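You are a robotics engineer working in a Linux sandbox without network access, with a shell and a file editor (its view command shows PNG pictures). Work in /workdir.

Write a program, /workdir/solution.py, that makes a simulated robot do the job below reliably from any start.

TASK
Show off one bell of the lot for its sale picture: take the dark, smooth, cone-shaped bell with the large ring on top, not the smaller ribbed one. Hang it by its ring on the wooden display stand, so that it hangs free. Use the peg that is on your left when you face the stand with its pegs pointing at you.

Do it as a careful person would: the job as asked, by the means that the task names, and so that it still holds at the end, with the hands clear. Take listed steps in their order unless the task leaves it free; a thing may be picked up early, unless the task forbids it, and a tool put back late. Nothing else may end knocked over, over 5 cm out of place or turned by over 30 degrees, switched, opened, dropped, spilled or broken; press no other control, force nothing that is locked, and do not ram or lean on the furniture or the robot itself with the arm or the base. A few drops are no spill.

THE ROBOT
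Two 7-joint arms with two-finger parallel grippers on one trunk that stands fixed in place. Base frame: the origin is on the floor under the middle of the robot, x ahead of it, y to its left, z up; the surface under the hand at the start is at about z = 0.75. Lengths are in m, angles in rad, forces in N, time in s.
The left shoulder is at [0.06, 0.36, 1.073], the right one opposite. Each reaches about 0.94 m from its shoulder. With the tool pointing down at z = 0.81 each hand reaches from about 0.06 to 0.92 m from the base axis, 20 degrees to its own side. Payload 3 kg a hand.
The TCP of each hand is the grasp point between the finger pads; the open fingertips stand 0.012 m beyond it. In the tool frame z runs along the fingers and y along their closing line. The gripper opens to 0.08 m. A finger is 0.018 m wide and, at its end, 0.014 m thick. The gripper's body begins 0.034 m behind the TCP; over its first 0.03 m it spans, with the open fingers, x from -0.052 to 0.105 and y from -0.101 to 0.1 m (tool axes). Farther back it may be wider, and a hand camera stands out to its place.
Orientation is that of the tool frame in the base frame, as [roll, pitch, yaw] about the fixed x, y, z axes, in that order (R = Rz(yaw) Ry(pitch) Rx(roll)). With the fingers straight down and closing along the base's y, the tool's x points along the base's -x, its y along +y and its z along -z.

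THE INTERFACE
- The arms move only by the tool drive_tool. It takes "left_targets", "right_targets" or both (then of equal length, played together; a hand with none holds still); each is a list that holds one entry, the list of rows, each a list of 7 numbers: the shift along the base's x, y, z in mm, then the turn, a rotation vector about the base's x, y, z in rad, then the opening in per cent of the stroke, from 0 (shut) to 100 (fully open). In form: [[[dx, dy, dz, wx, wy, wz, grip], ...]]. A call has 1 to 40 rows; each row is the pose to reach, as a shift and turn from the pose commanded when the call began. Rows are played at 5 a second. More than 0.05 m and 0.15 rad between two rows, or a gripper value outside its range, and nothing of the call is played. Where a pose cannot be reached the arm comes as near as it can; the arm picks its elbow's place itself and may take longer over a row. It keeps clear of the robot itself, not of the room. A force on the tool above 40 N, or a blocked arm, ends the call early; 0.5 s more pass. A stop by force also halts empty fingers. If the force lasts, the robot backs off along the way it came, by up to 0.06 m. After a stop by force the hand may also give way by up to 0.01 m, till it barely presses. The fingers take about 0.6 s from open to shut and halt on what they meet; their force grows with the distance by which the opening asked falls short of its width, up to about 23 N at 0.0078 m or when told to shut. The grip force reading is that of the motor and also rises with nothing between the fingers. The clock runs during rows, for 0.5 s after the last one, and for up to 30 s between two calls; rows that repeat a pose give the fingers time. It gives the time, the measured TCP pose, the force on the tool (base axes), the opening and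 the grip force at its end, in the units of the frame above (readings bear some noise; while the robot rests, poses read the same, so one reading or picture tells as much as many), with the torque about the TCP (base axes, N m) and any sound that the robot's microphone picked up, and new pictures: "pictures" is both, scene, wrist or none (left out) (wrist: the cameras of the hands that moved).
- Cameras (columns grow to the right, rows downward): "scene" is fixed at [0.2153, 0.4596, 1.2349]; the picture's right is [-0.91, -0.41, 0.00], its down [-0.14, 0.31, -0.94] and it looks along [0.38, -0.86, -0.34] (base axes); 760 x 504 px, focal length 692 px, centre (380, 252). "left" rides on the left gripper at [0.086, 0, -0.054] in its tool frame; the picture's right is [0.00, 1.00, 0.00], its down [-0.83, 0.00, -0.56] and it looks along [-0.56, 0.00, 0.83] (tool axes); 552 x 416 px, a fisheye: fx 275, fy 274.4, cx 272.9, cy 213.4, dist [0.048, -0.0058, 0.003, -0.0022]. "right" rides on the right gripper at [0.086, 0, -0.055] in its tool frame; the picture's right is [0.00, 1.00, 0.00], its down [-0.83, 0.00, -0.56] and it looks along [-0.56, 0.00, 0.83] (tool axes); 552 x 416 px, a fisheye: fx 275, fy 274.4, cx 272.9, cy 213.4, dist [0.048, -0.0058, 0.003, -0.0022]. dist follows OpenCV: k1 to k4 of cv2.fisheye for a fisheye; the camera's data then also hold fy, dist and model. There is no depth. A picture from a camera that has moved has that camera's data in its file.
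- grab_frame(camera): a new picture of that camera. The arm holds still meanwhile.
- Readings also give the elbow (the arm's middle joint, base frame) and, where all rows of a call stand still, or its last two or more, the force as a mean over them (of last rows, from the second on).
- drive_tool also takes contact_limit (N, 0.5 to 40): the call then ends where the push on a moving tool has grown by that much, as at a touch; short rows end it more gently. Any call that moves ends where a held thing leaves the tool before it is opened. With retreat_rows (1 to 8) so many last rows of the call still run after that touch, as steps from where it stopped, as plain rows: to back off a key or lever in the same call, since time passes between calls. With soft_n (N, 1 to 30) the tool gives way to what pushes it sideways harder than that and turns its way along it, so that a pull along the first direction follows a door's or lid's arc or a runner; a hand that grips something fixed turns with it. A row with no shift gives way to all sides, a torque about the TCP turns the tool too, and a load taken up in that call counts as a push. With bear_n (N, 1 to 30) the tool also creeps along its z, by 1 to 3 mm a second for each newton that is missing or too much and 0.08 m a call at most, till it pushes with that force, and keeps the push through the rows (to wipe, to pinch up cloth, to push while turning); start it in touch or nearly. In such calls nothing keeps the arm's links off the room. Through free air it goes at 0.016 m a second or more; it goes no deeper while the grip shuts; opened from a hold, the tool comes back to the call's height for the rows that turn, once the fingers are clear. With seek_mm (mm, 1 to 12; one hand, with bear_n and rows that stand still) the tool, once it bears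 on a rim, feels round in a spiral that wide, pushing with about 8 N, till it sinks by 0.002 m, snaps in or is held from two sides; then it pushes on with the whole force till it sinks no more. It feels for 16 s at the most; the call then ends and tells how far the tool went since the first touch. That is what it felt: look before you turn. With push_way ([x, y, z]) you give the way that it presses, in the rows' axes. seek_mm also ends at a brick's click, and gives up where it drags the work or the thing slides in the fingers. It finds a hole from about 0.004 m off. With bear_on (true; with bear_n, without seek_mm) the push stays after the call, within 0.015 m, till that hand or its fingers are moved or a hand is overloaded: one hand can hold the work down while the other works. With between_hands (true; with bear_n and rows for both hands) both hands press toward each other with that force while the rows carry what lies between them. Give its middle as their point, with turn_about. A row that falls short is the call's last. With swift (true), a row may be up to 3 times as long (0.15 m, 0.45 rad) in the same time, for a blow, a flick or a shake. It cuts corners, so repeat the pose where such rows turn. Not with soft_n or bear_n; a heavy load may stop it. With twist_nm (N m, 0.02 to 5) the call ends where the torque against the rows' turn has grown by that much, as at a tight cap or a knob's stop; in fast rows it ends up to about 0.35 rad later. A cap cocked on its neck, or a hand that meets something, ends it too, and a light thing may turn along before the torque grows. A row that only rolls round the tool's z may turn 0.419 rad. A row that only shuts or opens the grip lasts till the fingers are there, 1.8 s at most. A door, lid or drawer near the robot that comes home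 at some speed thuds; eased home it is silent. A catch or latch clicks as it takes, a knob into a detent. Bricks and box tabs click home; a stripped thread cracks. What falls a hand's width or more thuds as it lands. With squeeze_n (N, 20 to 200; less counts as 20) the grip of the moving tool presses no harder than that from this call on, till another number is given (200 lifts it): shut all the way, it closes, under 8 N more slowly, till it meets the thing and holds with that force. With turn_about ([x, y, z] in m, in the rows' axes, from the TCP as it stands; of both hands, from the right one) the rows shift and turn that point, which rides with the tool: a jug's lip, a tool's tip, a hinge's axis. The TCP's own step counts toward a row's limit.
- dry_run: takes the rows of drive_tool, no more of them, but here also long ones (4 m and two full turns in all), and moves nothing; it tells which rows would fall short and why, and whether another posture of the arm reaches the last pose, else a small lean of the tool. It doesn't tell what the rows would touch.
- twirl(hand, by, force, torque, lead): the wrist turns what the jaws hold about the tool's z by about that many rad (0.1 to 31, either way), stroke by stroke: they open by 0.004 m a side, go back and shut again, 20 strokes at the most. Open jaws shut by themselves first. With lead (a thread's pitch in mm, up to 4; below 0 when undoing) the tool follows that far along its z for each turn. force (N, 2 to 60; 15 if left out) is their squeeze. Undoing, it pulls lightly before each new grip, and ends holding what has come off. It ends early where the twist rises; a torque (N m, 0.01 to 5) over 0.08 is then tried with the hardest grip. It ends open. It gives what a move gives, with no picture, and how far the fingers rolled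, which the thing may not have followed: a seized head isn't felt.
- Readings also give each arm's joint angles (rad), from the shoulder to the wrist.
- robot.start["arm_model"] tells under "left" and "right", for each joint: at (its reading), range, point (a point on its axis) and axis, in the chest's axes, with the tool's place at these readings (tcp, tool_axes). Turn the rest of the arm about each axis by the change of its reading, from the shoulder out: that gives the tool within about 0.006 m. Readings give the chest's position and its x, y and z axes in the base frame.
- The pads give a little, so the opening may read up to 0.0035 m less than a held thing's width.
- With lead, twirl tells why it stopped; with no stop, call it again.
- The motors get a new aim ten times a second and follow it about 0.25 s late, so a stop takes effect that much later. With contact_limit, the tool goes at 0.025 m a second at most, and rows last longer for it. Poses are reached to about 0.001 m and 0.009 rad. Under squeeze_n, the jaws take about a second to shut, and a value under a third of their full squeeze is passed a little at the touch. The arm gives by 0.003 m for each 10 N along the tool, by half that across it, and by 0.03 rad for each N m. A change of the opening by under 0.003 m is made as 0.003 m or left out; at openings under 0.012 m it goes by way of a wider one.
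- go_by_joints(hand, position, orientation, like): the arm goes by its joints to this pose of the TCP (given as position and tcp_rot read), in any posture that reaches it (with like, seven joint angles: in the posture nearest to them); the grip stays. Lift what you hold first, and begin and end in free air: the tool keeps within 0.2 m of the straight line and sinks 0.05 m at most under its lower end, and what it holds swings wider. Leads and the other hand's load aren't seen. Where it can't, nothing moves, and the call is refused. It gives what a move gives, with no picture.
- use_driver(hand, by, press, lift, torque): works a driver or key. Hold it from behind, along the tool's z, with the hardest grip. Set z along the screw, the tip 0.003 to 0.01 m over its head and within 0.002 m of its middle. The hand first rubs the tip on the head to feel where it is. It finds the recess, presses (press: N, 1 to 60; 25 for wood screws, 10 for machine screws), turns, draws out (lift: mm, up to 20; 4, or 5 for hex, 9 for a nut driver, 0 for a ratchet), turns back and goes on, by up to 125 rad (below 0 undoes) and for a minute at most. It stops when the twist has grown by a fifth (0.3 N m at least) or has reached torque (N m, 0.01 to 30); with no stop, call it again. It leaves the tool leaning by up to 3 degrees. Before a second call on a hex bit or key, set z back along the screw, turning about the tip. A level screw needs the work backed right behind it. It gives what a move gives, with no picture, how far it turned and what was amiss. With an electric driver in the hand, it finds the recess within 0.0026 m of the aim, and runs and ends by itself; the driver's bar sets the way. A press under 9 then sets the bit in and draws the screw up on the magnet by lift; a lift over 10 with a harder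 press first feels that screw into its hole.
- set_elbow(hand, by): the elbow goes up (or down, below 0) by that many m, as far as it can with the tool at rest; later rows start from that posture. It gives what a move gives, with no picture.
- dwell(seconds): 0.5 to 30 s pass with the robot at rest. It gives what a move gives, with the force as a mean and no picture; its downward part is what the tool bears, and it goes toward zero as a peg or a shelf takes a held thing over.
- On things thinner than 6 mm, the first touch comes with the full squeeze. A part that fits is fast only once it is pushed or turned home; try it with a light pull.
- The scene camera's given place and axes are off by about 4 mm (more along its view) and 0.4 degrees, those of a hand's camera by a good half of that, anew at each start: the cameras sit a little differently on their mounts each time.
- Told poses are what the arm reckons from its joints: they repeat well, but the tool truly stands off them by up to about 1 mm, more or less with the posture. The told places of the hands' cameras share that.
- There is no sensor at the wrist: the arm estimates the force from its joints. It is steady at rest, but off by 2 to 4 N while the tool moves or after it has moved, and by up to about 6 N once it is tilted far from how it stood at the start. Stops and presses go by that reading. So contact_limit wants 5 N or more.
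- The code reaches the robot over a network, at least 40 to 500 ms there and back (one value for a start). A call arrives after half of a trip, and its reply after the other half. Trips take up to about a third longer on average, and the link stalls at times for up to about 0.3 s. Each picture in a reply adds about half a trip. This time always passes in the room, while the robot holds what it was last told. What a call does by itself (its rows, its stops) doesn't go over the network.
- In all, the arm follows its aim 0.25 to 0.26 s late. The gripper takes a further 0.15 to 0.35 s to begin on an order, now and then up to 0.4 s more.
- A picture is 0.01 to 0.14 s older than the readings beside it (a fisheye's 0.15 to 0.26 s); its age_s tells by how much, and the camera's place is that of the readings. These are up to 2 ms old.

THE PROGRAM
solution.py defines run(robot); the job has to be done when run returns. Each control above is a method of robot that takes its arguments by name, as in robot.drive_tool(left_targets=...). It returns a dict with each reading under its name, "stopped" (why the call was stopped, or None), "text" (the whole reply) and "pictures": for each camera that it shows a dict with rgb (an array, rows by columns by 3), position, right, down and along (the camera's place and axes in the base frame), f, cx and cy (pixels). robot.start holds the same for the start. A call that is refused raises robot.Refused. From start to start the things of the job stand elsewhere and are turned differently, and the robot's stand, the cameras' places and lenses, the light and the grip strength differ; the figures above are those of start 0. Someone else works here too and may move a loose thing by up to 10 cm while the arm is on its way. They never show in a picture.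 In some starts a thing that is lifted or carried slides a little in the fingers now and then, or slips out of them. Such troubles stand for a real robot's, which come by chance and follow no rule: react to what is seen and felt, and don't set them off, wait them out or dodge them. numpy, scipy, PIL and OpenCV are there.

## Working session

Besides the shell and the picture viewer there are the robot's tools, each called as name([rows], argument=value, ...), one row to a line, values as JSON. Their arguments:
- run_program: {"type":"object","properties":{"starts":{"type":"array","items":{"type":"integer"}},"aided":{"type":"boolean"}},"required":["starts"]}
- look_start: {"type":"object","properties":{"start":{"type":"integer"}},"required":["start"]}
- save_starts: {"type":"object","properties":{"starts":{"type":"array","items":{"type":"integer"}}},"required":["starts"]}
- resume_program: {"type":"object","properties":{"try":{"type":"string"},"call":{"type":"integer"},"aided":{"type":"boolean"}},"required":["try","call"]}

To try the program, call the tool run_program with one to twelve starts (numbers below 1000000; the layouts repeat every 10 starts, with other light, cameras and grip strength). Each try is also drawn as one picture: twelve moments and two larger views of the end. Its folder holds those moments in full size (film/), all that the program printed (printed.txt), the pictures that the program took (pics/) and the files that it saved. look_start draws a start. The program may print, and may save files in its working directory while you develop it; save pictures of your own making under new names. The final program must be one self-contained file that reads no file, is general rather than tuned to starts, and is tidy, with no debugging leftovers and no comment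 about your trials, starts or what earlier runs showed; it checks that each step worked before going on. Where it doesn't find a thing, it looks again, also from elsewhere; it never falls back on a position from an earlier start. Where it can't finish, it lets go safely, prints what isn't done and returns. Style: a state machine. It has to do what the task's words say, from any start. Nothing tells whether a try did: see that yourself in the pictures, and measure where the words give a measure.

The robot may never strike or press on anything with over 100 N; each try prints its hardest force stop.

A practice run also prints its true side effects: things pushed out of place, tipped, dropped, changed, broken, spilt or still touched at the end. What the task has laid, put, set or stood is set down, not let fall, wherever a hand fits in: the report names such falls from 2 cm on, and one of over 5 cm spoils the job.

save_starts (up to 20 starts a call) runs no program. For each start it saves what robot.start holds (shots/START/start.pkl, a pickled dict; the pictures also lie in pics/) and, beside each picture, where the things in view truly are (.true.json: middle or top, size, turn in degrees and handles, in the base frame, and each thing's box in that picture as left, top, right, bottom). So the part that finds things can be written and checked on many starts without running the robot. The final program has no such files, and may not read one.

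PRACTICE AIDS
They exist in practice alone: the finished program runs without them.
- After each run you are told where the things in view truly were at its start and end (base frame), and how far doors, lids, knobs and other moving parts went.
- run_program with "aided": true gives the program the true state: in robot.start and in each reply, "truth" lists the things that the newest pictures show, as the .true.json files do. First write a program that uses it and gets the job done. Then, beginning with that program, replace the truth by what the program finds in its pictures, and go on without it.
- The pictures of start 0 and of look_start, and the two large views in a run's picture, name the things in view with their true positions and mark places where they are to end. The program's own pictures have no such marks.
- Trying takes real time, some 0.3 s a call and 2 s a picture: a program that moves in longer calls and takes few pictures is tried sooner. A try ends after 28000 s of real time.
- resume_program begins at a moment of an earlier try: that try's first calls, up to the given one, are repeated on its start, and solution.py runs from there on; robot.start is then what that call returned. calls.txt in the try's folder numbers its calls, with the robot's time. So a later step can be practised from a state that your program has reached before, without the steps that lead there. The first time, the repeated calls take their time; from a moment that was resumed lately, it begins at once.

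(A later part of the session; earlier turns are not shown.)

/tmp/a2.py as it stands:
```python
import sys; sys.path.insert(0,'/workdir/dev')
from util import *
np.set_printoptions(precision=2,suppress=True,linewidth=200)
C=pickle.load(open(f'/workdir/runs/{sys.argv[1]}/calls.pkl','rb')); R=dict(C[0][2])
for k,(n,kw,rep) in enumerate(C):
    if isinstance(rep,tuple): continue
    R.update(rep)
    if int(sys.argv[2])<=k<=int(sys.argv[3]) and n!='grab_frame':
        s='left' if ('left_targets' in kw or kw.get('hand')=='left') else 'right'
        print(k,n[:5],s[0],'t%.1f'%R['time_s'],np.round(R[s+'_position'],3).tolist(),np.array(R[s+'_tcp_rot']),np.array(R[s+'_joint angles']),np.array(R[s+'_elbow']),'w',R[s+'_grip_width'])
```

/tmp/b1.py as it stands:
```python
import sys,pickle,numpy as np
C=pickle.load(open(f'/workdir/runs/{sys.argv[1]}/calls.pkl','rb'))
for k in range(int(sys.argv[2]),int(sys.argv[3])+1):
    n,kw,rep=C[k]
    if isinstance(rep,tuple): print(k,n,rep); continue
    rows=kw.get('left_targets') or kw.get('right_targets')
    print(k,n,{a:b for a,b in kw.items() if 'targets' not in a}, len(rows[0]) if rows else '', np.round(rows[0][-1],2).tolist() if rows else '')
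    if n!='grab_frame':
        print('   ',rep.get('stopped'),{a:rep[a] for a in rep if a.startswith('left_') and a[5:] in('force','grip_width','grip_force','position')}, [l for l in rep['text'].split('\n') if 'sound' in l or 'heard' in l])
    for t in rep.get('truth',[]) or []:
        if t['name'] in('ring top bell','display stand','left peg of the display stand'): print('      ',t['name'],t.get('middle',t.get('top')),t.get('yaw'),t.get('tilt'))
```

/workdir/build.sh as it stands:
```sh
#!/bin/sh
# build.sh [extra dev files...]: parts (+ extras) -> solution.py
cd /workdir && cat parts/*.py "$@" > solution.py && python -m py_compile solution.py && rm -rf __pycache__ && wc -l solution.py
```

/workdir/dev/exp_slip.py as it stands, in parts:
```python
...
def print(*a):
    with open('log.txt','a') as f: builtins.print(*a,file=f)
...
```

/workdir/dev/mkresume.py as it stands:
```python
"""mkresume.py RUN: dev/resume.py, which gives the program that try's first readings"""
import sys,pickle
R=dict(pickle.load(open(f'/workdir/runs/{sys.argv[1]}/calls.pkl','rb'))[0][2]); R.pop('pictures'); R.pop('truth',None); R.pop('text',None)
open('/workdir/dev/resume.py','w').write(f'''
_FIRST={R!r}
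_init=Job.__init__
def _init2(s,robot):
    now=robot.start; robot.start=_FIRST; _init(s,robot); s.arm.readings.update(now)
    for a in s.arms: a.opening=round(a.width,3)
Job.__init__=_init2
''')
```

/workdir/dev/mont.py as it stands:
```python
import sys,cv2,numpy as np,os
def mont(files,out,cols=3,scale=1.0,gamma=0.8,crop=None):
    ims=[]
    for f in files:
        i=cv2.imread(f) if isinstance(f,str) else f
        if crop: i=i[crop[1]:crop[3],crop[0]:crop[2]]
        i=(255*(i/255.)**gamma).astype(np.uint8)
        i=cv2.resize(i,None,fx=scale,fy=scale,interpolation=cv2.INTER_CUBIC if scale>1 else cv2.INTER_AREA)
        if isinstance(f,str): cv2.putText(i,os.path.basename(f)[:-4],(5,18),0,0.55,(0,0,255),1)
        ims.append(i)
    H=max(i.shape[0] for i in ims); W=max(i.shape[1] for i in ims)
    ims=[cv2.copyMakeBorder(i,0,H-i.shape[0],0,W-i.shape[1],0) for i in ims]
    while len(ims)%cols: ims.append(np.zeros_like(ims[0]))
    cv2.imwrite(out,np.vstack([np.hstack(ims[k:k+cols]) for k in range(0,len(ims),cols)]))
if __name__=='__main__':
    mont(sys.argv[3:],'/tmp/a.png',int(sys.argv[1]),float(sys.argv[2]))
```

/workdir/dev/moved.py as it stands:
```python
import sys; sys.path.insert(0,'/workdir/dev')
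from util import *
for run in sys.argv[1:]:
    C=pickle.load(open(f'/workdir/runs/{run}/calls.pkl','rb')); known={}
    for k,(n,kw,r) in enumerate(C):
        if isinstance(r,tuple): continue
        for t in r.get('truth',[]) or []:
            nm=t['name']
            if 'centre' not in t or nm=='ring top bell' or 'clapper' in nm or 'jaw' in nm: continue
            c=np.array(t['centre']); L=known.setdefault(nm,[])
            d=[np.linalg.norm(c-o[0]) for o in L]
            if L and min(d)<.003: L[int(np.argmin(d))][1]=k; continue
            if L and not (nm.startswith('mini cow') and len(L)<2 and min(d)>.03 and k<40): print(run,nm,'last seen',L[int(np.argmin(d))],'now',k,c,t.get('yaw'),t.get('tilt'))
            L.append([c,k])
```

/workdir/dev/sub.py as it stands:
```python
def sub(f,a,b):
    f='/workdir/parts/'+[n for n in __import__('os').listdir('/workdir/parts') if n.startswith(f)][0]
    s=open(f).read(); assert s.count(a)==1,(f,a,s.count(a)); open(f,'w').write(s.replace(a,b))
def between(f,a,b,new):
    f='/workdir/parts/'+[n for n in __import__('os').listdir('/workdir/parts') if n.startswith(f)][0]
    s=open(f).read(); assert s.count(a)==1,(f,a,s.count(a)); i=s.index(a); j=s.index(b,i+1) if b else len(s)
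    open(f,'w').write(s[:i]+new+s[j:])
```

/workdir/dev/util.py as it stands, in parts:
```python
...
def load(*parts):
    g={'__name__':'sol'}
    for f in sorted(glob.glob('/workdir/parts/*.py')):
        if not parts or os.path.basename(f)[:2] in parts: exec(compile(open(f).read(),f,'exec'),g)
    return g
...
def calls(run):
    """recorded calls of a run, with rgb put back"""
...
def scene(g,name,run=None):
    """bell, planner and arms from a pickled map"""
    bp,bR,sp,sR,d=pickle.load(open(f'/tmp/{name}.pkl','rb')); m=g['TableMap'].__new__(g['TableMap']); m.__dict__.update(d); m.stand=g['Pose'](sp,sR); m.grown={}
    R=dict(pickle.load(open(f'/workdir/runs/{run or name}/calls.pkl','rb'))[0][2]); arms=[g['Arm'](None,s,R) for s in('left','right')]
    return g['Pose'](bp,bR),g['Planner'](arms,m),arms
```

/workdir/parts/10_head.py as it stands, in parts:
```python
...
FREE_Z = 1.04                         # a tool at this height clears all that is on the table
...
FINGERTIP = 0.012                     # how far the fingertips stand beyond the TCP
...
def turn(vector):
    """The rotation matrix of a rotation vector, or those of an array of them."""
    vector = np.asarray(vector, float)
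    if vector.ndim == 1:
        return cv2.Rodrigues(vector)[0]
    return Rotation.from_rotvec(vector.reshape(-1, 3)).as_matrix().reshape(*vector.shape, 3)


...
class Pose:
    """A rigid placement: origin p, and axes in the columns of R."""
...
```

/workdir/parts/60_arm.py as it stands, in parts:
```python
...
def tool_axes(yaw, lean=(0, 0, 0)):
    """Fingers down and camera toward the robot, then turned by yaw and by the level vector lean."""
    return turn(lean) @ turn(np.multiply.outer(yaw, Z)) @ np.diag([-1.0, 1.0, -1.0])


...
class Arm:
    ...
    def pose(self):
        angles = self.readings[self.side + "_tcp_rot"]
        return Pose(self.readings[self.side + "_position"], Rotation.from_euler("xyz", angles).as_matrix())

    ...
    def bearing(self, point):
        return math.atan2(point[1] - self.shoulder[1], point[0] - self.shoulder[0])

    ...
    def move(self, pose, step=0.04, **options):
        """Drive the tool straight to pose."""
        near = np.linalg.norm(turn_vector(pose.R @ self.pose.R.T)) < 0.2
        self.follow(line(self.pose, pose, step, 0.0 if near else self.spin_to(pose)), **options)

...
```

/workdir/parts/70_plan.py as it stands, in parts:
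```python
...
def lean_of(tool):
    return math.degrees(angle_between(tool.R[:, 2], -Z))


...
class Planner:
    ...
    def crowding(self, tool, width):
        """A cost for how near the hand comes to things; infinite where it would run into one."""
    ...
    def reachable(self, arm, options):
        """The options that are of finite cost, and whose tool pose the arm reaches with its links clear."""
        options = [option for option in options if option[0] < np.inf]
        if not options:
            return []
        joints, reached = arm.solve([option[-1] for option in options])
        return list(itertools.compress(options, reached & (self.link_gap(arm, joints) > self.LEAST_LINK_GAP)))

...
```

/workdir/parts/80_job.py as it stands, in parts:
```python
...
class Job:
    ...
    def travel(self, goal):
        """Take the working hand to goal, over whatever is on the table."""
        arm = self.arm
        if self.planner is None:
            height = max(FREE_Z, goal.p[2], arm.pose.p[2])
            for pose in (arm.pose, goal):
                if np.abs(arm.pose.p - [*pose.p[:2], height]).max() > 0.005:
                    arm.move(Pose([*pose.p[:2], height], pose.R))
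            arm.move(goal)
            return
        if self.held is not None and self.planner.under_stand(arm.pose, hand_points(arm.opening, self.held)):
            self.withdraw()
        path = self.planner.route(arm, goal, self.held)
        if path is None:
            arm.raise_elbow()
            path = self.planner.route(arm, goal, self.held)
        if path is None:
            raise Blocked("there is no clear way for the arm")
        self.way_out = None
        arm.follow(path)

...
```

```bash
cd /workdir && head -20 runs/022_start13/log.txt | cut -c1-160; python /tmp/a2.py 022_start13 1 5; python /tmp/b1.py 022_start13 1 3 | cut -c1-200 | grep -v '^      '
```

```text
[1] survey raised Blocked: the arm fell short of its aim
[1] setback the arm fell short of its aim (0.0s)
[3] recover ==> SURVEY t=98 left w=0.0465 TRUE [0.915, 0.074, 0.774] y68 t0 (0.0s)
[4] survey raised Blocked: the arm fell short of its aim
[4] setback the arm fell short of its aim (0.0s)
[6] recover ==> SURVEY t=103 left w=0.0564 TRUE [0.915, 0.074, 0.774] y68 t0 (0.0s)
[7] survey raised Blocked: the arm fell short of its aim
[7] setback the arm fell short of its aim (0.0s)
[9] recover ==> SURVEY t=108 left w=0.0666 TRUE [0.915, 0.074, 0.774] y68 t0 (0.0s)
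[10] survey raised Blocked: the arm fell short of its aim
[10] setback the arm fell short of its aim (0.0s)
[12] recover ==> SURVEY t=112 left w=0.0765 TRUE [0.915, 0.074, 0.774] y68 t0 (0.0s)
[13] survey raised Blocked: the arm fell short of its aim
[13] setback the arm fell short of its aim (0.0s)
[14] finish NOT DONE the arm fell short of its aim (0.0s)
1 drive l t94.4 [0.793, 0.113, 1.082] [ 3.14  0.01 -2.42] [ 0.44  1.   -0.35  0.52  0.29  1.65  0.99] [0.35 0.26 1.18] w 0.0366
2 dwell r t96.2 [0.36, -0.45, 1.12] [3.14 0.   3.14] [-0.09 -0.8  -0.16  2.64 -0.12  1.3  -0.17] [-0.11 -0.36  1.35] w 0.0801
3 drive l t98.3 [0.793, 0.113, 1.082] [ 3.14  0.01 -2.42] [ 0.44  1.   -0.35  0.52  0.29  1.65  0.99] [0.35 0.26 1.18] w 0.0465
4 drive l t99.4 [0.791, 0.113, 1.09] [ 3.14  0.01 -2.42] [ 0.39  0.97 -0.21  0.52  0.17  1.65  1.01] [0.35 0.26 1.18] w 0.0465
5 dwell r t101.0 [0.36, -0.45, 1.12] [3.14 0.   3.14] [-0.09 -0.8  -0.16  2.64 -0.12  1.3  -0.17] [-0.11 -0.36  1.35] w 0.0801
1 drive_tool {} 3 [0.0, 0.0, 79.9, 0.0, -0.0, 0.0, 46.25]
    None {'left_position': [0.7934, 0.1131, 1.0818], 'left_force': [-1.3, 0.4, 0.3], 'left_grip_width': 0.0366, 'left_grip_force': 0.0} []
2 dwell {'seconds': 1.0}  
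    None {'left_position': [0.7931, 0.1127, 1.0819], 'left_force': [-1.4, 0.1, 0.6], 'left_grip_width': 0.0366, 'left_grip_force': 0.0} []
3 drive_tool {'squeeze_n': 20} 6 [0.0, 0.0, 0.0, 0.0, 0.0, 0.0, 58.25]
    None {'left_position': [0.7931, 0.1127, 1.0819], 'left_force': [-1.4, 0.2, 0.5], 'left_grip_width': 0.0465, 'left_grip_force': 0.1} []
```

```bash
cd /workdir && python - <<'E'
import sys; sys.path.insert(0,'/workdir/dev')
from sub import *
between('80',"            height = max(FREE_Z, goal.p[2], arm.pose.p[2])","            arm.move(goal)\n","""            if arm.pose.p[2] < FREE_Z - 0.01:
                arm.move(Pose([*arm.pose.p[:2], FREE_Z], arm.pose.R))
""")
sub('80',"""            arm.move(goal)
            return
""","""            arm.move(goal)    # all poses that are used before there is a map lie above FREE_Z
            return
""")
E
sed -n '/def travel/,/arm.follow/p' parts/80_job.py; ./build.sh dev/hooks.py dev/trace.py dev/resume.py
```

```text
    def travel(self, goal):
        """Take the working hand to goal, over whatever is on the table."""
        arm = self.arm
        if self.planner is None:
            if arm.pose.p[2] < FREE_Z - 0.01:
                arm.move(Pose([*arm.pose.p[:2], FREE_Z], arm.pose.R))
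            arm.move(goal)    # all poses that are used before there is a map lie above FREE_Z
            return
        if self.held is not None and self.planner.under_stand(arm.pose, hand_points(arm.opening, self.held)):
            self.withdraw()
        path = self.planner.route(arm, goal, self.held)
        if path is None:
            arm.raise_elbow()
            path = self.planner.route(arm, goal, self.held)
        if path is None:
            raise Blocked("there is no clear way for the arm")
        self.way_out = None
        arm.follow(path)
1937 solution.py
```

resume_program(try="017_start13", call=48, aided=true)

```text
start 13: the program ran to its end; ended at 308 s after 101 calls; force stops 0; side effects: none; picture: runs/023_start13/film.png
truly, at the start (base frame, m): ring top bell middle [0.843, 0.142, 0.774], turned 69.0 degrees; left peg of the display stand top [0.504, 0.054, 0.939], turned -24.0 degrees; brass turtle middle [0.583, 0.311, 0.757], turned -50.0 degrees; ball can lid middle [0.729, 0.535, 0.957], turned -55.0 degrees; small chain bell clapper middle [0.663, -0.134, 0.753], turned to 0.0 degrees (shut -26.0, open 26.0); small chain bell middle [0.676, -0.131, 0.756], turned to -0.2 degrees (shut 0.0, open 360.0); medium chain bell clapper middle [0.736, -0.155, 0.754], turned to 0.0 degrees (shut -25.0, open 25.0); medium chain bell middle [0.75, -0.153, 0.757], turned to -1.3 degrees (shut 0.0, open 360.0); mini cow bell clip jaw middle [0.772, -0.086, 0.793], turned to -0.0 degrees (shut 0.0, open 32.0); tennis ball middle [0.73, 0.533, 0.918], turned -90.0 degrees; bead chain middle [0.792, -0.227, 0.758], turned -90.0 degrees; large chain bell middle [0.783, -0.176, 0.759], turned to 0.3 degrees (shut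 0.0, open 360.0); mini cow bell clip middle [0.777, -0.085, 0.787], turned to -0.6 degrees (shut -55.0, open 55.0); large poly bag middle [0.563, 0.444, 0.752]; makeup brush middle [0.74, -0.37, 0.766], turned -10.0 degrees; mini cow bell clip jaw middle [0.754, -0.049, 0.793], turned to -0.0 degrees (shut 0.0, open 32.0)
truly, at the end (base frame, m): ring top bell middle [0.504, 0.055, 0.922], turned 156.0 degrees; left peg of the display stand top [0.504, 0.054, 0.939], turned -24.0 degrees; postal scale tare button middle [0.494, -0.535, 0.769], slid to -0.0 (shut 0.0, open 0.002); ball can lid middle [0.729, 0.535, 0.957], turned -55.0 degrees; large poly bag middle [0.563, 0.444, 0.752]; postal scale middle [0.58, -0.48, 0.759], turned -90.0 degrees; tennis ball middle [0.73, 0.533, 0.918], turned -90.0 degrees; pen middle [0.515, -0.625, 0.755], turned -30.0 degrees; brass turtle middle [0.583, 0.311, 0.757], turned -50.0 degrees
truly, parts that move: small chain bell clapper turns from -26 (shut) to 26 (open) degrees: 0 at the start, 0 to 0 on the way, 0 at the end; small chain bell turns from 0 (shut) to 360 (open) degrees: -0.2 at the start, -0.2 to -0.2 on the way, -0.2 at the end; medium chain bell clapper turns from -25 (shut) to 25 (open) degrees: 0 at the start, 0 to 0 on the way, 0 at the end; medium chain bell turns from 0 (shut) to 360 (open) degrees: -1.3 at the start, -1.3 to -1.3 on the way, -1.3 at the end; mini cow bell clip jaw turns from 0 (shut) to 32 (open) degrees: -0 at the start, -0 to -0 on the way, -0 at the end; large chain bell turns from 0 (shut) to 360 (open) degrees: 0.3 at the start, 0.3 to 0.3 on the way, 0.3 at the end; mini cow bell clip turns from -55 (shut) to 55 (open) degrees: -0.6 at the start, -0.6 to -0.6 on the way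, -0.6 at the end; mini cow bell clip jaw turns from 0 (shut) to 32 (open) degrees: -0 at the start, -0 to -0 on the way, -0 at the end
The bell hangs by its ring on the left peg.
```

```bash
cd /workdir && grep -v -e 'spot .*None' -e 'plan ==' -e 'search ==' runs/023_start13/log.txt | cut -c1-170 | head -24; python dev/moved.py 023_start13 | grep -v 'tennis ball'
```

```text
[17] calibrate left stand [550.6  34.7 750.1] tilt 0 mount [ 0.4  0.1  3.7 -2.9 -1.6 -0.6] (2.3s)
[17] survey ==> SEARCH t=122 left w=0.0366 TRUE [0.915, 0.074, 0.774] y68 t0 (3.1s)
[23] inspect spot [0.914 0.075] -> [914.6  74.6 749.2] tilt 1 (0.7s)
[23] grasp left RING_FACES STAND cost 7.60 pick 7.60 pitch 0 roll -38 yaw -123 in [-0.04  0.02  0.06] (2.7s)
[29] grasp left RING_FACES STAND cost 7.60 pick 7.60 pitch 0 roll -38 yaw -123 in [-0.04  0.02  0.06] (3.0s)
[38] grasp left RING_FACES STAND cost 7.60 pick 7.60 pitch 0 roll -38 yaw -123 in [-0.04  0.02  0.06] (3.1s)
[49] check_hold good=True ring [ 4.9 -0.1 11.9] rim [ 5.2  3.8 49.3] axis [-0.01 -0.1  -0.99] hole [ 0.02  0.99 -0.1 ] w 0.0024 (0.1s)
[49] take ==> SET_DOWN t=196 left w=0.0024 TRUE [0.925, 0.067, 0.777] y57 t44 (0.4s)
[49] route held: 34 rows, bell low mm 9 9 13 8 9 12 23 23 62 104 106 100 37 8 8 8 11 (4.2s)
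[51] check_hold good=True ring [ 5.2 -0.5 12.6] rim [ 5.1  1.  50.2] axis [ 0.   -0.04 -1.  ] hole [ 0.04  1.   -0.04] w 0.0024 (0.1s)
[51] route held: 1 rows, bell low mm 16 (3.6s)
[53] check_hold good=True ring [ 5.2 -0.6 12.4] rim [ 5.4  0.7 50. ] axis [-0.01 -0.03 -1.  ] hole [ 0.05  1.   -0.03] w 0.0024 (0.0s)
[56] set_down ==> SEARCH t=218 left w=0.0255 TRUE [0.461, -0.197, 0.774] y57 t0 (8.1s)
[71] calibrate right stand [551.   34.5 750. ] tilt 0 mount [-1.5  0.  -1.4 -1.7 -0.3  1. ] (3.5s)
[78] inspect spot [ 0.461 -0.197] -> [ 461.5 -197.3  748.2] tilt 0 (4.3s)
[78] grasp right RING_EDGES HANG cost 0.13 pick 0.01 pitch -5 roll -0 yaw -34 in [-0.   -0.    0.07] (3.0s)
[89] check_hold good=True ring [ 0.2 -0.5 -5. ] rim [-2.5 -0.8 32.5] axis [ 0.07  0.01 -1.  ] hole [ 1.   -0.    0.07] w 0.0144 (0.1s)
[89] take ==> CARRY t=281 right w=0.0144 TRUE [0.461, -0.197, 0.774] y57 t0 (0.3s)
[89] route held: 23 rows, bell low mm 8 8 8 8 8 8 8 8 14 63 122 156 (4.1s)
[92] check_hold good=True ring [ 0.9 -0.8 -4.9] rim [-2.5 -1.  32.6] axis [ 0.09  0.01 -1.  ] hole [ 1.   -0.01  0.09] w 0.0144 peg -37.1 [-0.3  0.   0.2] (0.1s)
[92] carry ==> THREAD t=292 right w=0.0144 TRUE [0.479, -0.001, 0.929] y156 t0 (4.3s)
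[94] check_hold good=True ring [ 1.  -0.8 -4.9] rim [-2.1 -1.1 32.5] axis [ 0.08  0.01 -1.  ] hole [ 1.   -0.01  0.08] w 0.0144 peg 9.8 [ 0.3 -0.  -0.5] (0.0s)
[95] thread ==> RELEASE t=296 right w=0.0144 TRUE [0.505, 0.055, 0.922] y156 t1 (0.1s)
[98] release ==> VERIFY t=301 right w=0.0363 TRUE [0.504, 0.055, 0.922] y156 t0 (0.0s)
```

View /workdir/runs/023_start13/film.png

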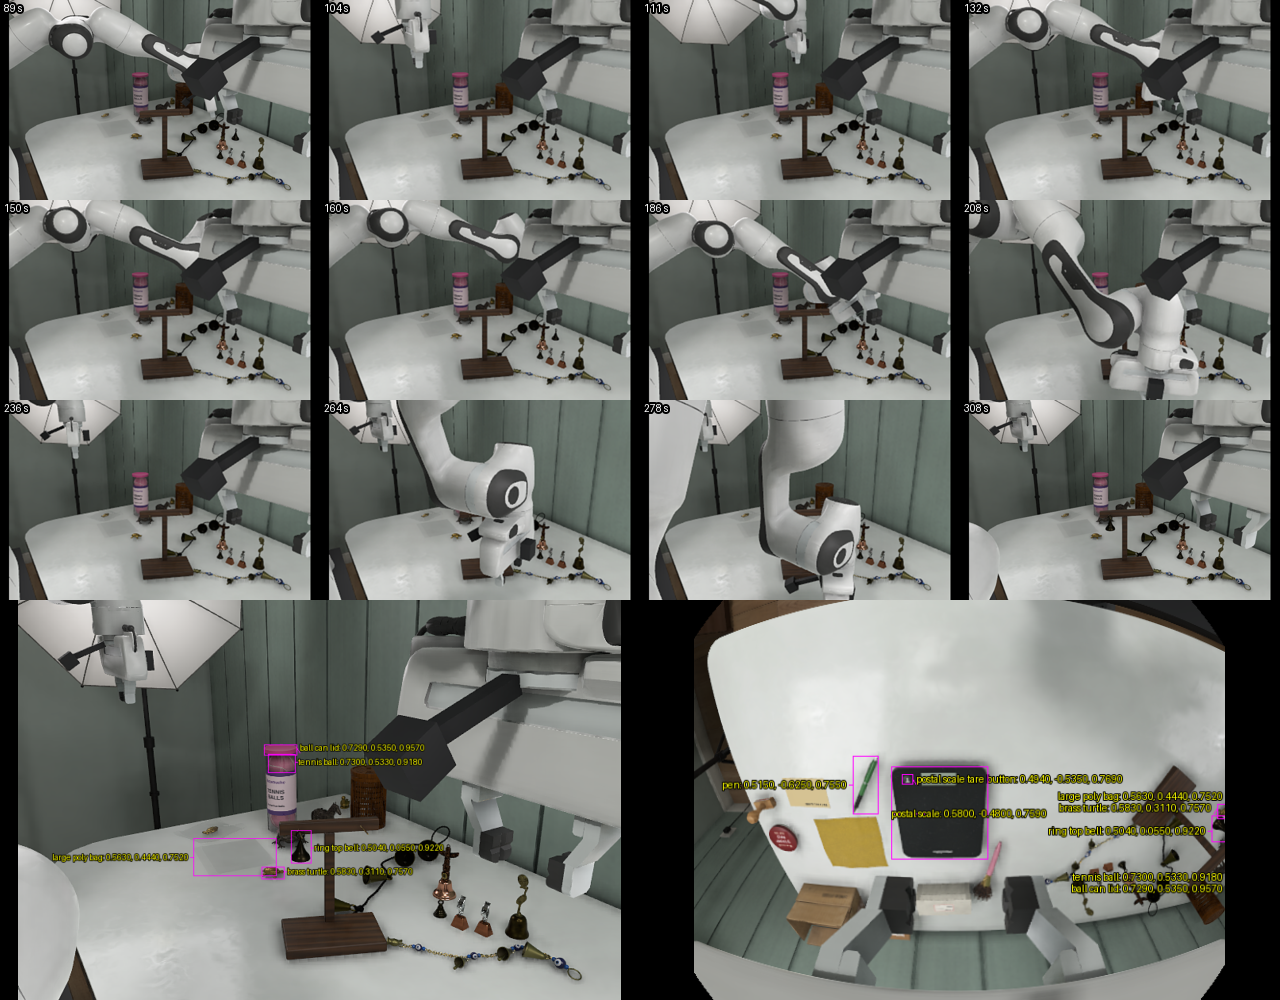

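```bash
cd /workdir && python dev/mkresume.py 019_start17; ./build.sh dev/hooks.py dev/trace.py dev/resume.py
```

```text
1937 solution.py
```

resume_program(try="019_start17", call=84, aided=true)

```text
start 17: the program ran to its end; ended at 405 s after 94 calls; force stops 0; side effects: none; picture: runs/024_start17/film.png
truly, at the start (base frame, m): ring top bell middle [0.843, 0.061, 0.774], turned 98.0 degrees; left peg of the display stand top [0.623, -0.074, 0.939], turned 104.0 degrees; postal scale tare button middle [0.644, -0.285, 0.769], slid to -0.0 (shut 0.0, open 0.002); display stand middle [0.609, -0.026, 0.849], turned 104.0 degrees; pen middle [0.665, -0.375, 0.755], turned -30.0 degrees; tiny chain bell middle [0.775, 0.217, 0.756], turned to 0.0 degrees (shut 0.0, open 360.0); tiny string bell middle [0.763, 0.354, 0.761], turned to 0.1 degrees (shut 0.0, open 360.0); postal scale middle [0.73, -0.23, 0.759], turned -90.0 degrees
truly, at the end (base frame, m): ring top bell middle [0.621, -0.075, 0.921], turned 104.0 degrees; left peg of the display stand top [0.623, -0.075, 0.939], turned 105.0 degrees
truly, parts that move: postal scale tare button slides from 0 (shut) to 2 (open) mm: -0 at the start, -0 to -0 on the way, -0 at the end; tiny chain bell turns from 0 (shut) to 360 (open) degrees: 0 at the start, 0 to 0 on the way, 0 at the end; tiny string bell turns from 0 (shut) to 360 (open) degrees: 0.1 at the start, 0.1 to 0.1 on the way, 0.1 at the end; small chain bell clapper turns from -26 (shut) to 26 (open) degrees: 0 at the start, 0 to 0 on the way, 0 at the end; small chain bell turns from 0 (shut) to 360 (open) degrees: -0.2 at the start, -0.2 to -0.2 on the way, -0.2 at the end; medium chain bell clapper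 turns from -25 (shut) to 25 (open) degrees: 0 at the start, 0 to 0 on the way, 0 at the end; medium chain bell turns from 0 (shut) to 360 (open) degrees: -1.3 at the start, -1.3 to -1.3 on the way, -1.3 at the end; mini cow bell clip jaw turns from 0 (shut) to 32 (open) degrees: -0 at the start, -0 to -0 on the way, -0 at the end
The bell hangs by its ring on the left peg.
```

```bash
cd /workdir && grep -v -e 'spot .*None' -e 'plan ==' -e 'search ==' runs/024_start17/log.txt | cut -c1-170 | head -26; python dev/moved.py 024_start17 | grep -v 'tennis ball'; cat dev/moved.py
```

```text
[19] calibrate left stand [609.7 -25.8 750. ] tilt 0 mount [ 1.2  0.8  2.2  8.3 -0.4 -4.6] (2.1s)
[19] survey ==> SEARCH t=223 left w=0.0260 TRUE [0.876, 0.003, 0.774] y109 t0 (3.0s)
[25] inspect spot [0.879 0.003] -> [876.7   2.7 748.4] tilt 1 (0.6s)
[25] grasp left RING_FACES STAND cost 4.55 pick 4.55 pitch -55 roll 12 yaw 111 in [-0.01 -0.01  0.07] (6.5s)
[31] grasp left RING_FACES STAND cost 4.15 pick 4.15 pitch -55 roll 12 yaw 111 in [-0.01 -0.01  0.07] (7.4s)
[40] grasp left RING_FACES STAND cost 4.15 pick 4.15 pitch -55 roll 12 yaw 111 in [-0.01 -0.01  0.07] (7.4s)
[53] check_hold good=True ring [-1.  -0.   5.9] rim [-31.8  -0.   27.5] axis [ 0.82  0.   -0.58] hole [ 0. -1. -0.] w 0.0053 (0.1s)
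[53] take ==> SET_DOWN t=316 left w=0.0053 TRUE [0.881, 0.005, 0.776] y116 t9 (0.4s)
[53] route held: 15 rows, bell low mm 8 8 8 8 8 8 8 16 (3.9s)
[55] check_hold good=True ring [-1.  -0.   5.9] rim [-31.8  -0.   27.5] axis [ 0.82  0.   -0.58] hole [ 0. -1. -0.] w 0.0050 (0.1s)
[58] set_down ==> SEARCH t=330 left w=0.0260 TRUE [0.461, 0.189, 0.774] y109 t0 (4.1s)
[71] inspect spot [0.462 0.189] -> [461.6 189.5 749.6] tilt 0 (0.6s)
[71] grasp left RING_EDGES HANG cost 0.02 pick 0.00 pitch 0 roll -0 yaw -163 in [-0.    0.    0.07] (2.3s)
[82] check_hold good=True ring [ 0.5 -0.3 -3.8] rim [ 0.8  0.  33.7] axis [-0.01 -0.01 -1.  ] hole [ 1.   -0.06 -0.01] w 0.0139 (0.1s)
[82] take ==> CARRY t=374 left w=0.0139 TRUE [0.461, 0.189, 0.774] y109 t1 (0.3s)
[82] route held: 18 rows, bell low mm 8 8 10 8 8 8 8 69 130 (3.8s)
[84] check_hold good=True ring [ 0.7 -0.4 -4.1] rim [ 0.5 -0.1 33.5] axis [ 0.   -0.01 -1.  ] hole [ 1.   -0.07  0.  ] w 0.0139 peg -36.0 [0.1 0.1 0.8] (0.1s)
[84] carry ==> THREAD t=383 left w=0.0139 TRUE [0.679, -0.06, 0.93] y103 t0 (4.0s)
[86] check_hold good=True ring [ 1.7 -0.  -4.6] rim [ 1.3  0.2 33. ] axis [ 0.01 -0.01 -1.  ] hole [ 0.99 -0.12  0.01] w 0.0139 peg 8.2 [ 0.4 -0.  -0.5] (0.1s)
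[87] thread ==> RELEASE t=387 left w=0.0139 TRUE [0.621, -0.075, 0.921] y104 t1 (0.1s)
[90] release ==> VERIFY t=394 left w=0.0360 TRUE [0.621, -0.075, 0.921] y104 t1 (0.0s)
[92] hanging_bell 0.99 [0.98 1.   1.  ] depth 26.9 miss [-0.7 -0.2 -1.6] (0.0s)
[92] verify ==> DONE t=396 left w=0.0360 TRUE [0.621, -0.075, 0.921] y104 t1 (0.1s)
[94] finish DONE (0.1s)
import sys; sys.path.insert(0,'/workdir/dev')
from util import *
for run in sys.argv[1:]:
    C=pickle.load(open(f'/workdir/runs/{run}/calls.pkl','rb')); known={}
    for k,(n,kw,r) in enumerate(C):
        if isinstance(r,tuple): continue
        for t in r.get('truth',[]) or []:
            nm=t['name']
            if 'centre' not in t or nm=='ring top bell' or 'clapper' in nm or 'jaw' in nm: continue
            c=np.array(t['centre']); L=known.setdefault(nm,[])
            d=[np.linalg.norm(c-o[0]) for o in L]
            if L and min(d)<.003: L[int(np.argmin(d))][1]=k; continue
            if L and not (nm.startswith('mini cow') and len(L)<2 and min(d)>.03 and k<40): print(run,nm,'last seen',L[int(np.argmin(d))],'now',k,c,t.get('yaw'),t.get('tilt'))
            L.append([c,k])
```

```bash
cd /workdir && cat > dev/moves.py <<'E'
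import sys,glob,pickle,numpy as np,os
for f in sorted(glob.glob('/workdir/runs/*/calls.pkl')):
    C=pickle.load(open(f,'rb')); last=None; R={}; touched=-9
    for k,(n,kw,r) in enumerate(C):
        if isinstance(r,tuple): continue
        R.update(r); near=min(((np.linalg.norm(np.array(R[s+'_position'])-last),s) for s in('left','right')),default=None) if last is not None and 'left_position' in R else (9,'left')
        if near[0]<0.06 and R[near[1]+'_grip_force']>2: touched=k
        for t in r.get('truth',[]) or []:
            if t['name']!='ring top bell': continue
            c=np.array(t['centre'])
            if last is not None and k-touched>6 and 0.03<np.linalg.norm(c-last)<0.11 and abs(c[2]-last[2])<.003 and c[2]<.78:
                sp=lambda p:min(np.hypot(p[0]-.06,p[1]-y) for y in(.36,-.36))
                print(f.split('/')[-2],k,last[:2],c[:2],'d %.3f span %.3f -> %.3f  r %.3f hand %.2f'%(np.linalg.norm(c-last),sp(last),sp(c),np.hypot(*c[:2]),near[0]))
            last=c
E
python dev/moves.py
```

```text
011_start2 38 [0.743 0.054] [0.675 0.009] d 0.082 span 0.748 -> 0.708  r 0.675 hand 0.04
011_start3 36 [0.843 0.142] [0.807 0.106] d 0.051 span 0.813 -> 0.789  r 0.814 hand 0.04
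012_start18 33 [0.701 0.081] [ 0.68  -0.014] d 0.097 span 0.699 -> 0.710  r 0.680 hand 0.09
012_start6 39 [0.77  0.202] [0.757 0.26 ] d 0.059 span 0.727 -> 0.704  r 0.800 hand 0.05
015_start18 40 [0.701 0.081] [0.727 0.127] d 0.053 span 0.699 -> 0.707  r 0.738 hand 0.04
017_start13 45 [0.843 0.142] [0.915 0.074] d 0.099 span 0.813 -> 0.902  r 0.918 hand 0.05
017_start15 46 [ 0.867 -0.264] [ 0.825 -0.323] d 0.072 span 0.813 -> 0.766  r 0.886 hand 0.04
018_start11 38 [0.902 0.158] [0.848 0.171] d 0.056 span 0.866 -> 0.810  r 0.865 hand 0.08
018_start3 41 [0.843 0.142] [0.785 0.128] d 0.060 span 0.813 -> 0.761  r 0.795 hand 0.09
019_start17 36 [0.843 0.061] [0.869 0.   ] d 0.066 span 0.838 -> 0.885  r 0.869 hand 0.08
019_start21 40 [0.902 0.158] [0.943 0.081] d 0.087 span 0.866 -> 0.926  r 0.946 hand 0.04
019_start23 72 [0.843 0.142] [0.866 0.091] d 0.056 span 0.813 -> 0.850  r 0.871 hand 0.05
019_start24 51 [0.895 0.129] [0.839 0.121] d 0.057 span 0.866 -> 0.815  r 0.848 hand 0.09
019_start29 71 [0.729 0.11 ] [0.709 0.039] d 0.074 span 0.714 -> 0.724  r 0.710 hand 0.09
019_start31 38 [0.902 0.158] [0.858 0.187] d 0.053 span 0.866 -> 0.817  r 0.878 hand 0.08
```

```bash
cd /workdir && cat > /tmp/b4.py <<'E'
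import sys,time; sys.path.insert(0,'/workdir/dev')
from util import *
g=load(); globals().update({k:v for k,v in g.items() if not k.startswith('__')})
RUN={1:'019_start21',3:'019_start23',4:'019_start24',5:'019_start25',7:'019_start17'}
rows=[l.split() for l in open('/tmp/mc0.txt') if 'None' in l]; rows.sort(key=lambda r:r[4]); rows=[r for r in rows if float(r[4])<0.937][int(sys.argv[1])::2]
for r in rows:
    L=int(r[0][0]); _,P,arms=scene(g,f'L{L}',RUN[L]); arm=arms[0]; ring=np.array([float(r[1]),float(r[2]),.7896]); b=arm.bearing(ring); side=turn(b*Z)@Y; out=turn(b*Z)@X
    res=[]
    for a in (0,0.01,0.02,0.031):
        opts=[]
        for way,lean,yaw in itertools.product(np.radians(range(-60,61,10)),np.radians(range(30,66,4)),np.radians(range(0,360,10))):
            R=tool_axes(b+yaw,-lean*turn(way*Z)@side)
            for beyond,aside in ((0.001,0),(0.001,0.005*np.sign(R[:,0]@out))):
                t=Pose(ring-R@[aside,a*np.sign(R[:,1]@out+1e-9),FINGERTIP-beyond],R)
                w=t.p-0.21*R[:,2]-arm.shoulder; n=w@R[:,2]
                if math.hypot(n,np.linalg.norm(w-n*R[:,2])-0.088)<0.722: opts.append((P.crowding(t,max(.026,2*a+.018)),t))
        ok=P.reachable(arm,opts); best=min(ok,key=lambda o:o[0]) if ok else None
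        res.append('%d/%d'%(len(ok),len(opts))+('' if not best else ' c%.1f roll %.0f lean %.0f'%(best[0],np.degrees(np.arcsin(abs(best[1].R[2,1]))),lean_of(best[1]))))
    print(r[0],r[4],' | '.join(res),flush=True)
E
export OMP_NUM_THREADS=1; (python /tmp/b4.py 0 > /tmp/o1 & python /tmp/b4.py 1 > /tmp/o2; wait); cat /tmp/o1 /tmp/o2 | sort -k2
```

```text
1.30 0.908 0/3004 | 0/3704 | 0/4340 | 0/5044
7.29 0.911 0/2310 | 5/2880 c0.0 roll 24 lean 54 | 42/3680 c0.0 roll 21 lean 46 | 98/4372 c0.0 roll 14 lean 46
1.25 0.911 0/2330 | 0/2894 | 4/3712 c2.2 roll 23 lean 38 | 16/4408 c1.3 roll 0 lean 42
1.8 0.911 0/2372 | 1/2928 c3.1 roll 31 lean 42 | 13/3748 c1.3 roll 32 lean 38 | 15/4448 c1.2 roll 0 lean 42
4.11 0.917 0/696 | 0/1756 | 0/2506 | 0/3410
7.1 0.917 0/896 | 0/1824 | 4/2604 c0.0 roll 8 lean 54 | 54/3450 c0.0 roll 20 lean 42
4.24 0.918 0/274 | 0/1414 | 0/2246 | 0/3234
4.19 0.920 0/0 | 0/596 | 0/1712 | 0/2680
4.26 0.920 0/0 | 0/724 | 0/1768 | 0/2760
4.14 0.924 0/0 | 0/0 | 0/420 | 0/1616
1.27 0.924 0/0 | 0/0 | 0/644 | 0/1808
1.15 0.927 0/0 | 0/0 | 0/0 | 0/948
1.16 0.928 0/0 | 0/0 | 0/0 | 0/828
4.17 0.931 0/0 | 0/0 | 0/0 | 0/0
4.12 0.933 0/0 | 0/0 | 0/0 | 0/0
4.20 0.934 0/0 | 0/0 | 0/0 | 0/0
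4.28 0.935 0/0 | 0/0 | 0/0 | 0/0
4.5 0.935 0/0 | 0/0 | 0/0 | 0/0
```

```bash
cd /workdir && ./build.sh dev/hooks.py dev/trace.py
```

```text
1930 solution.py
```

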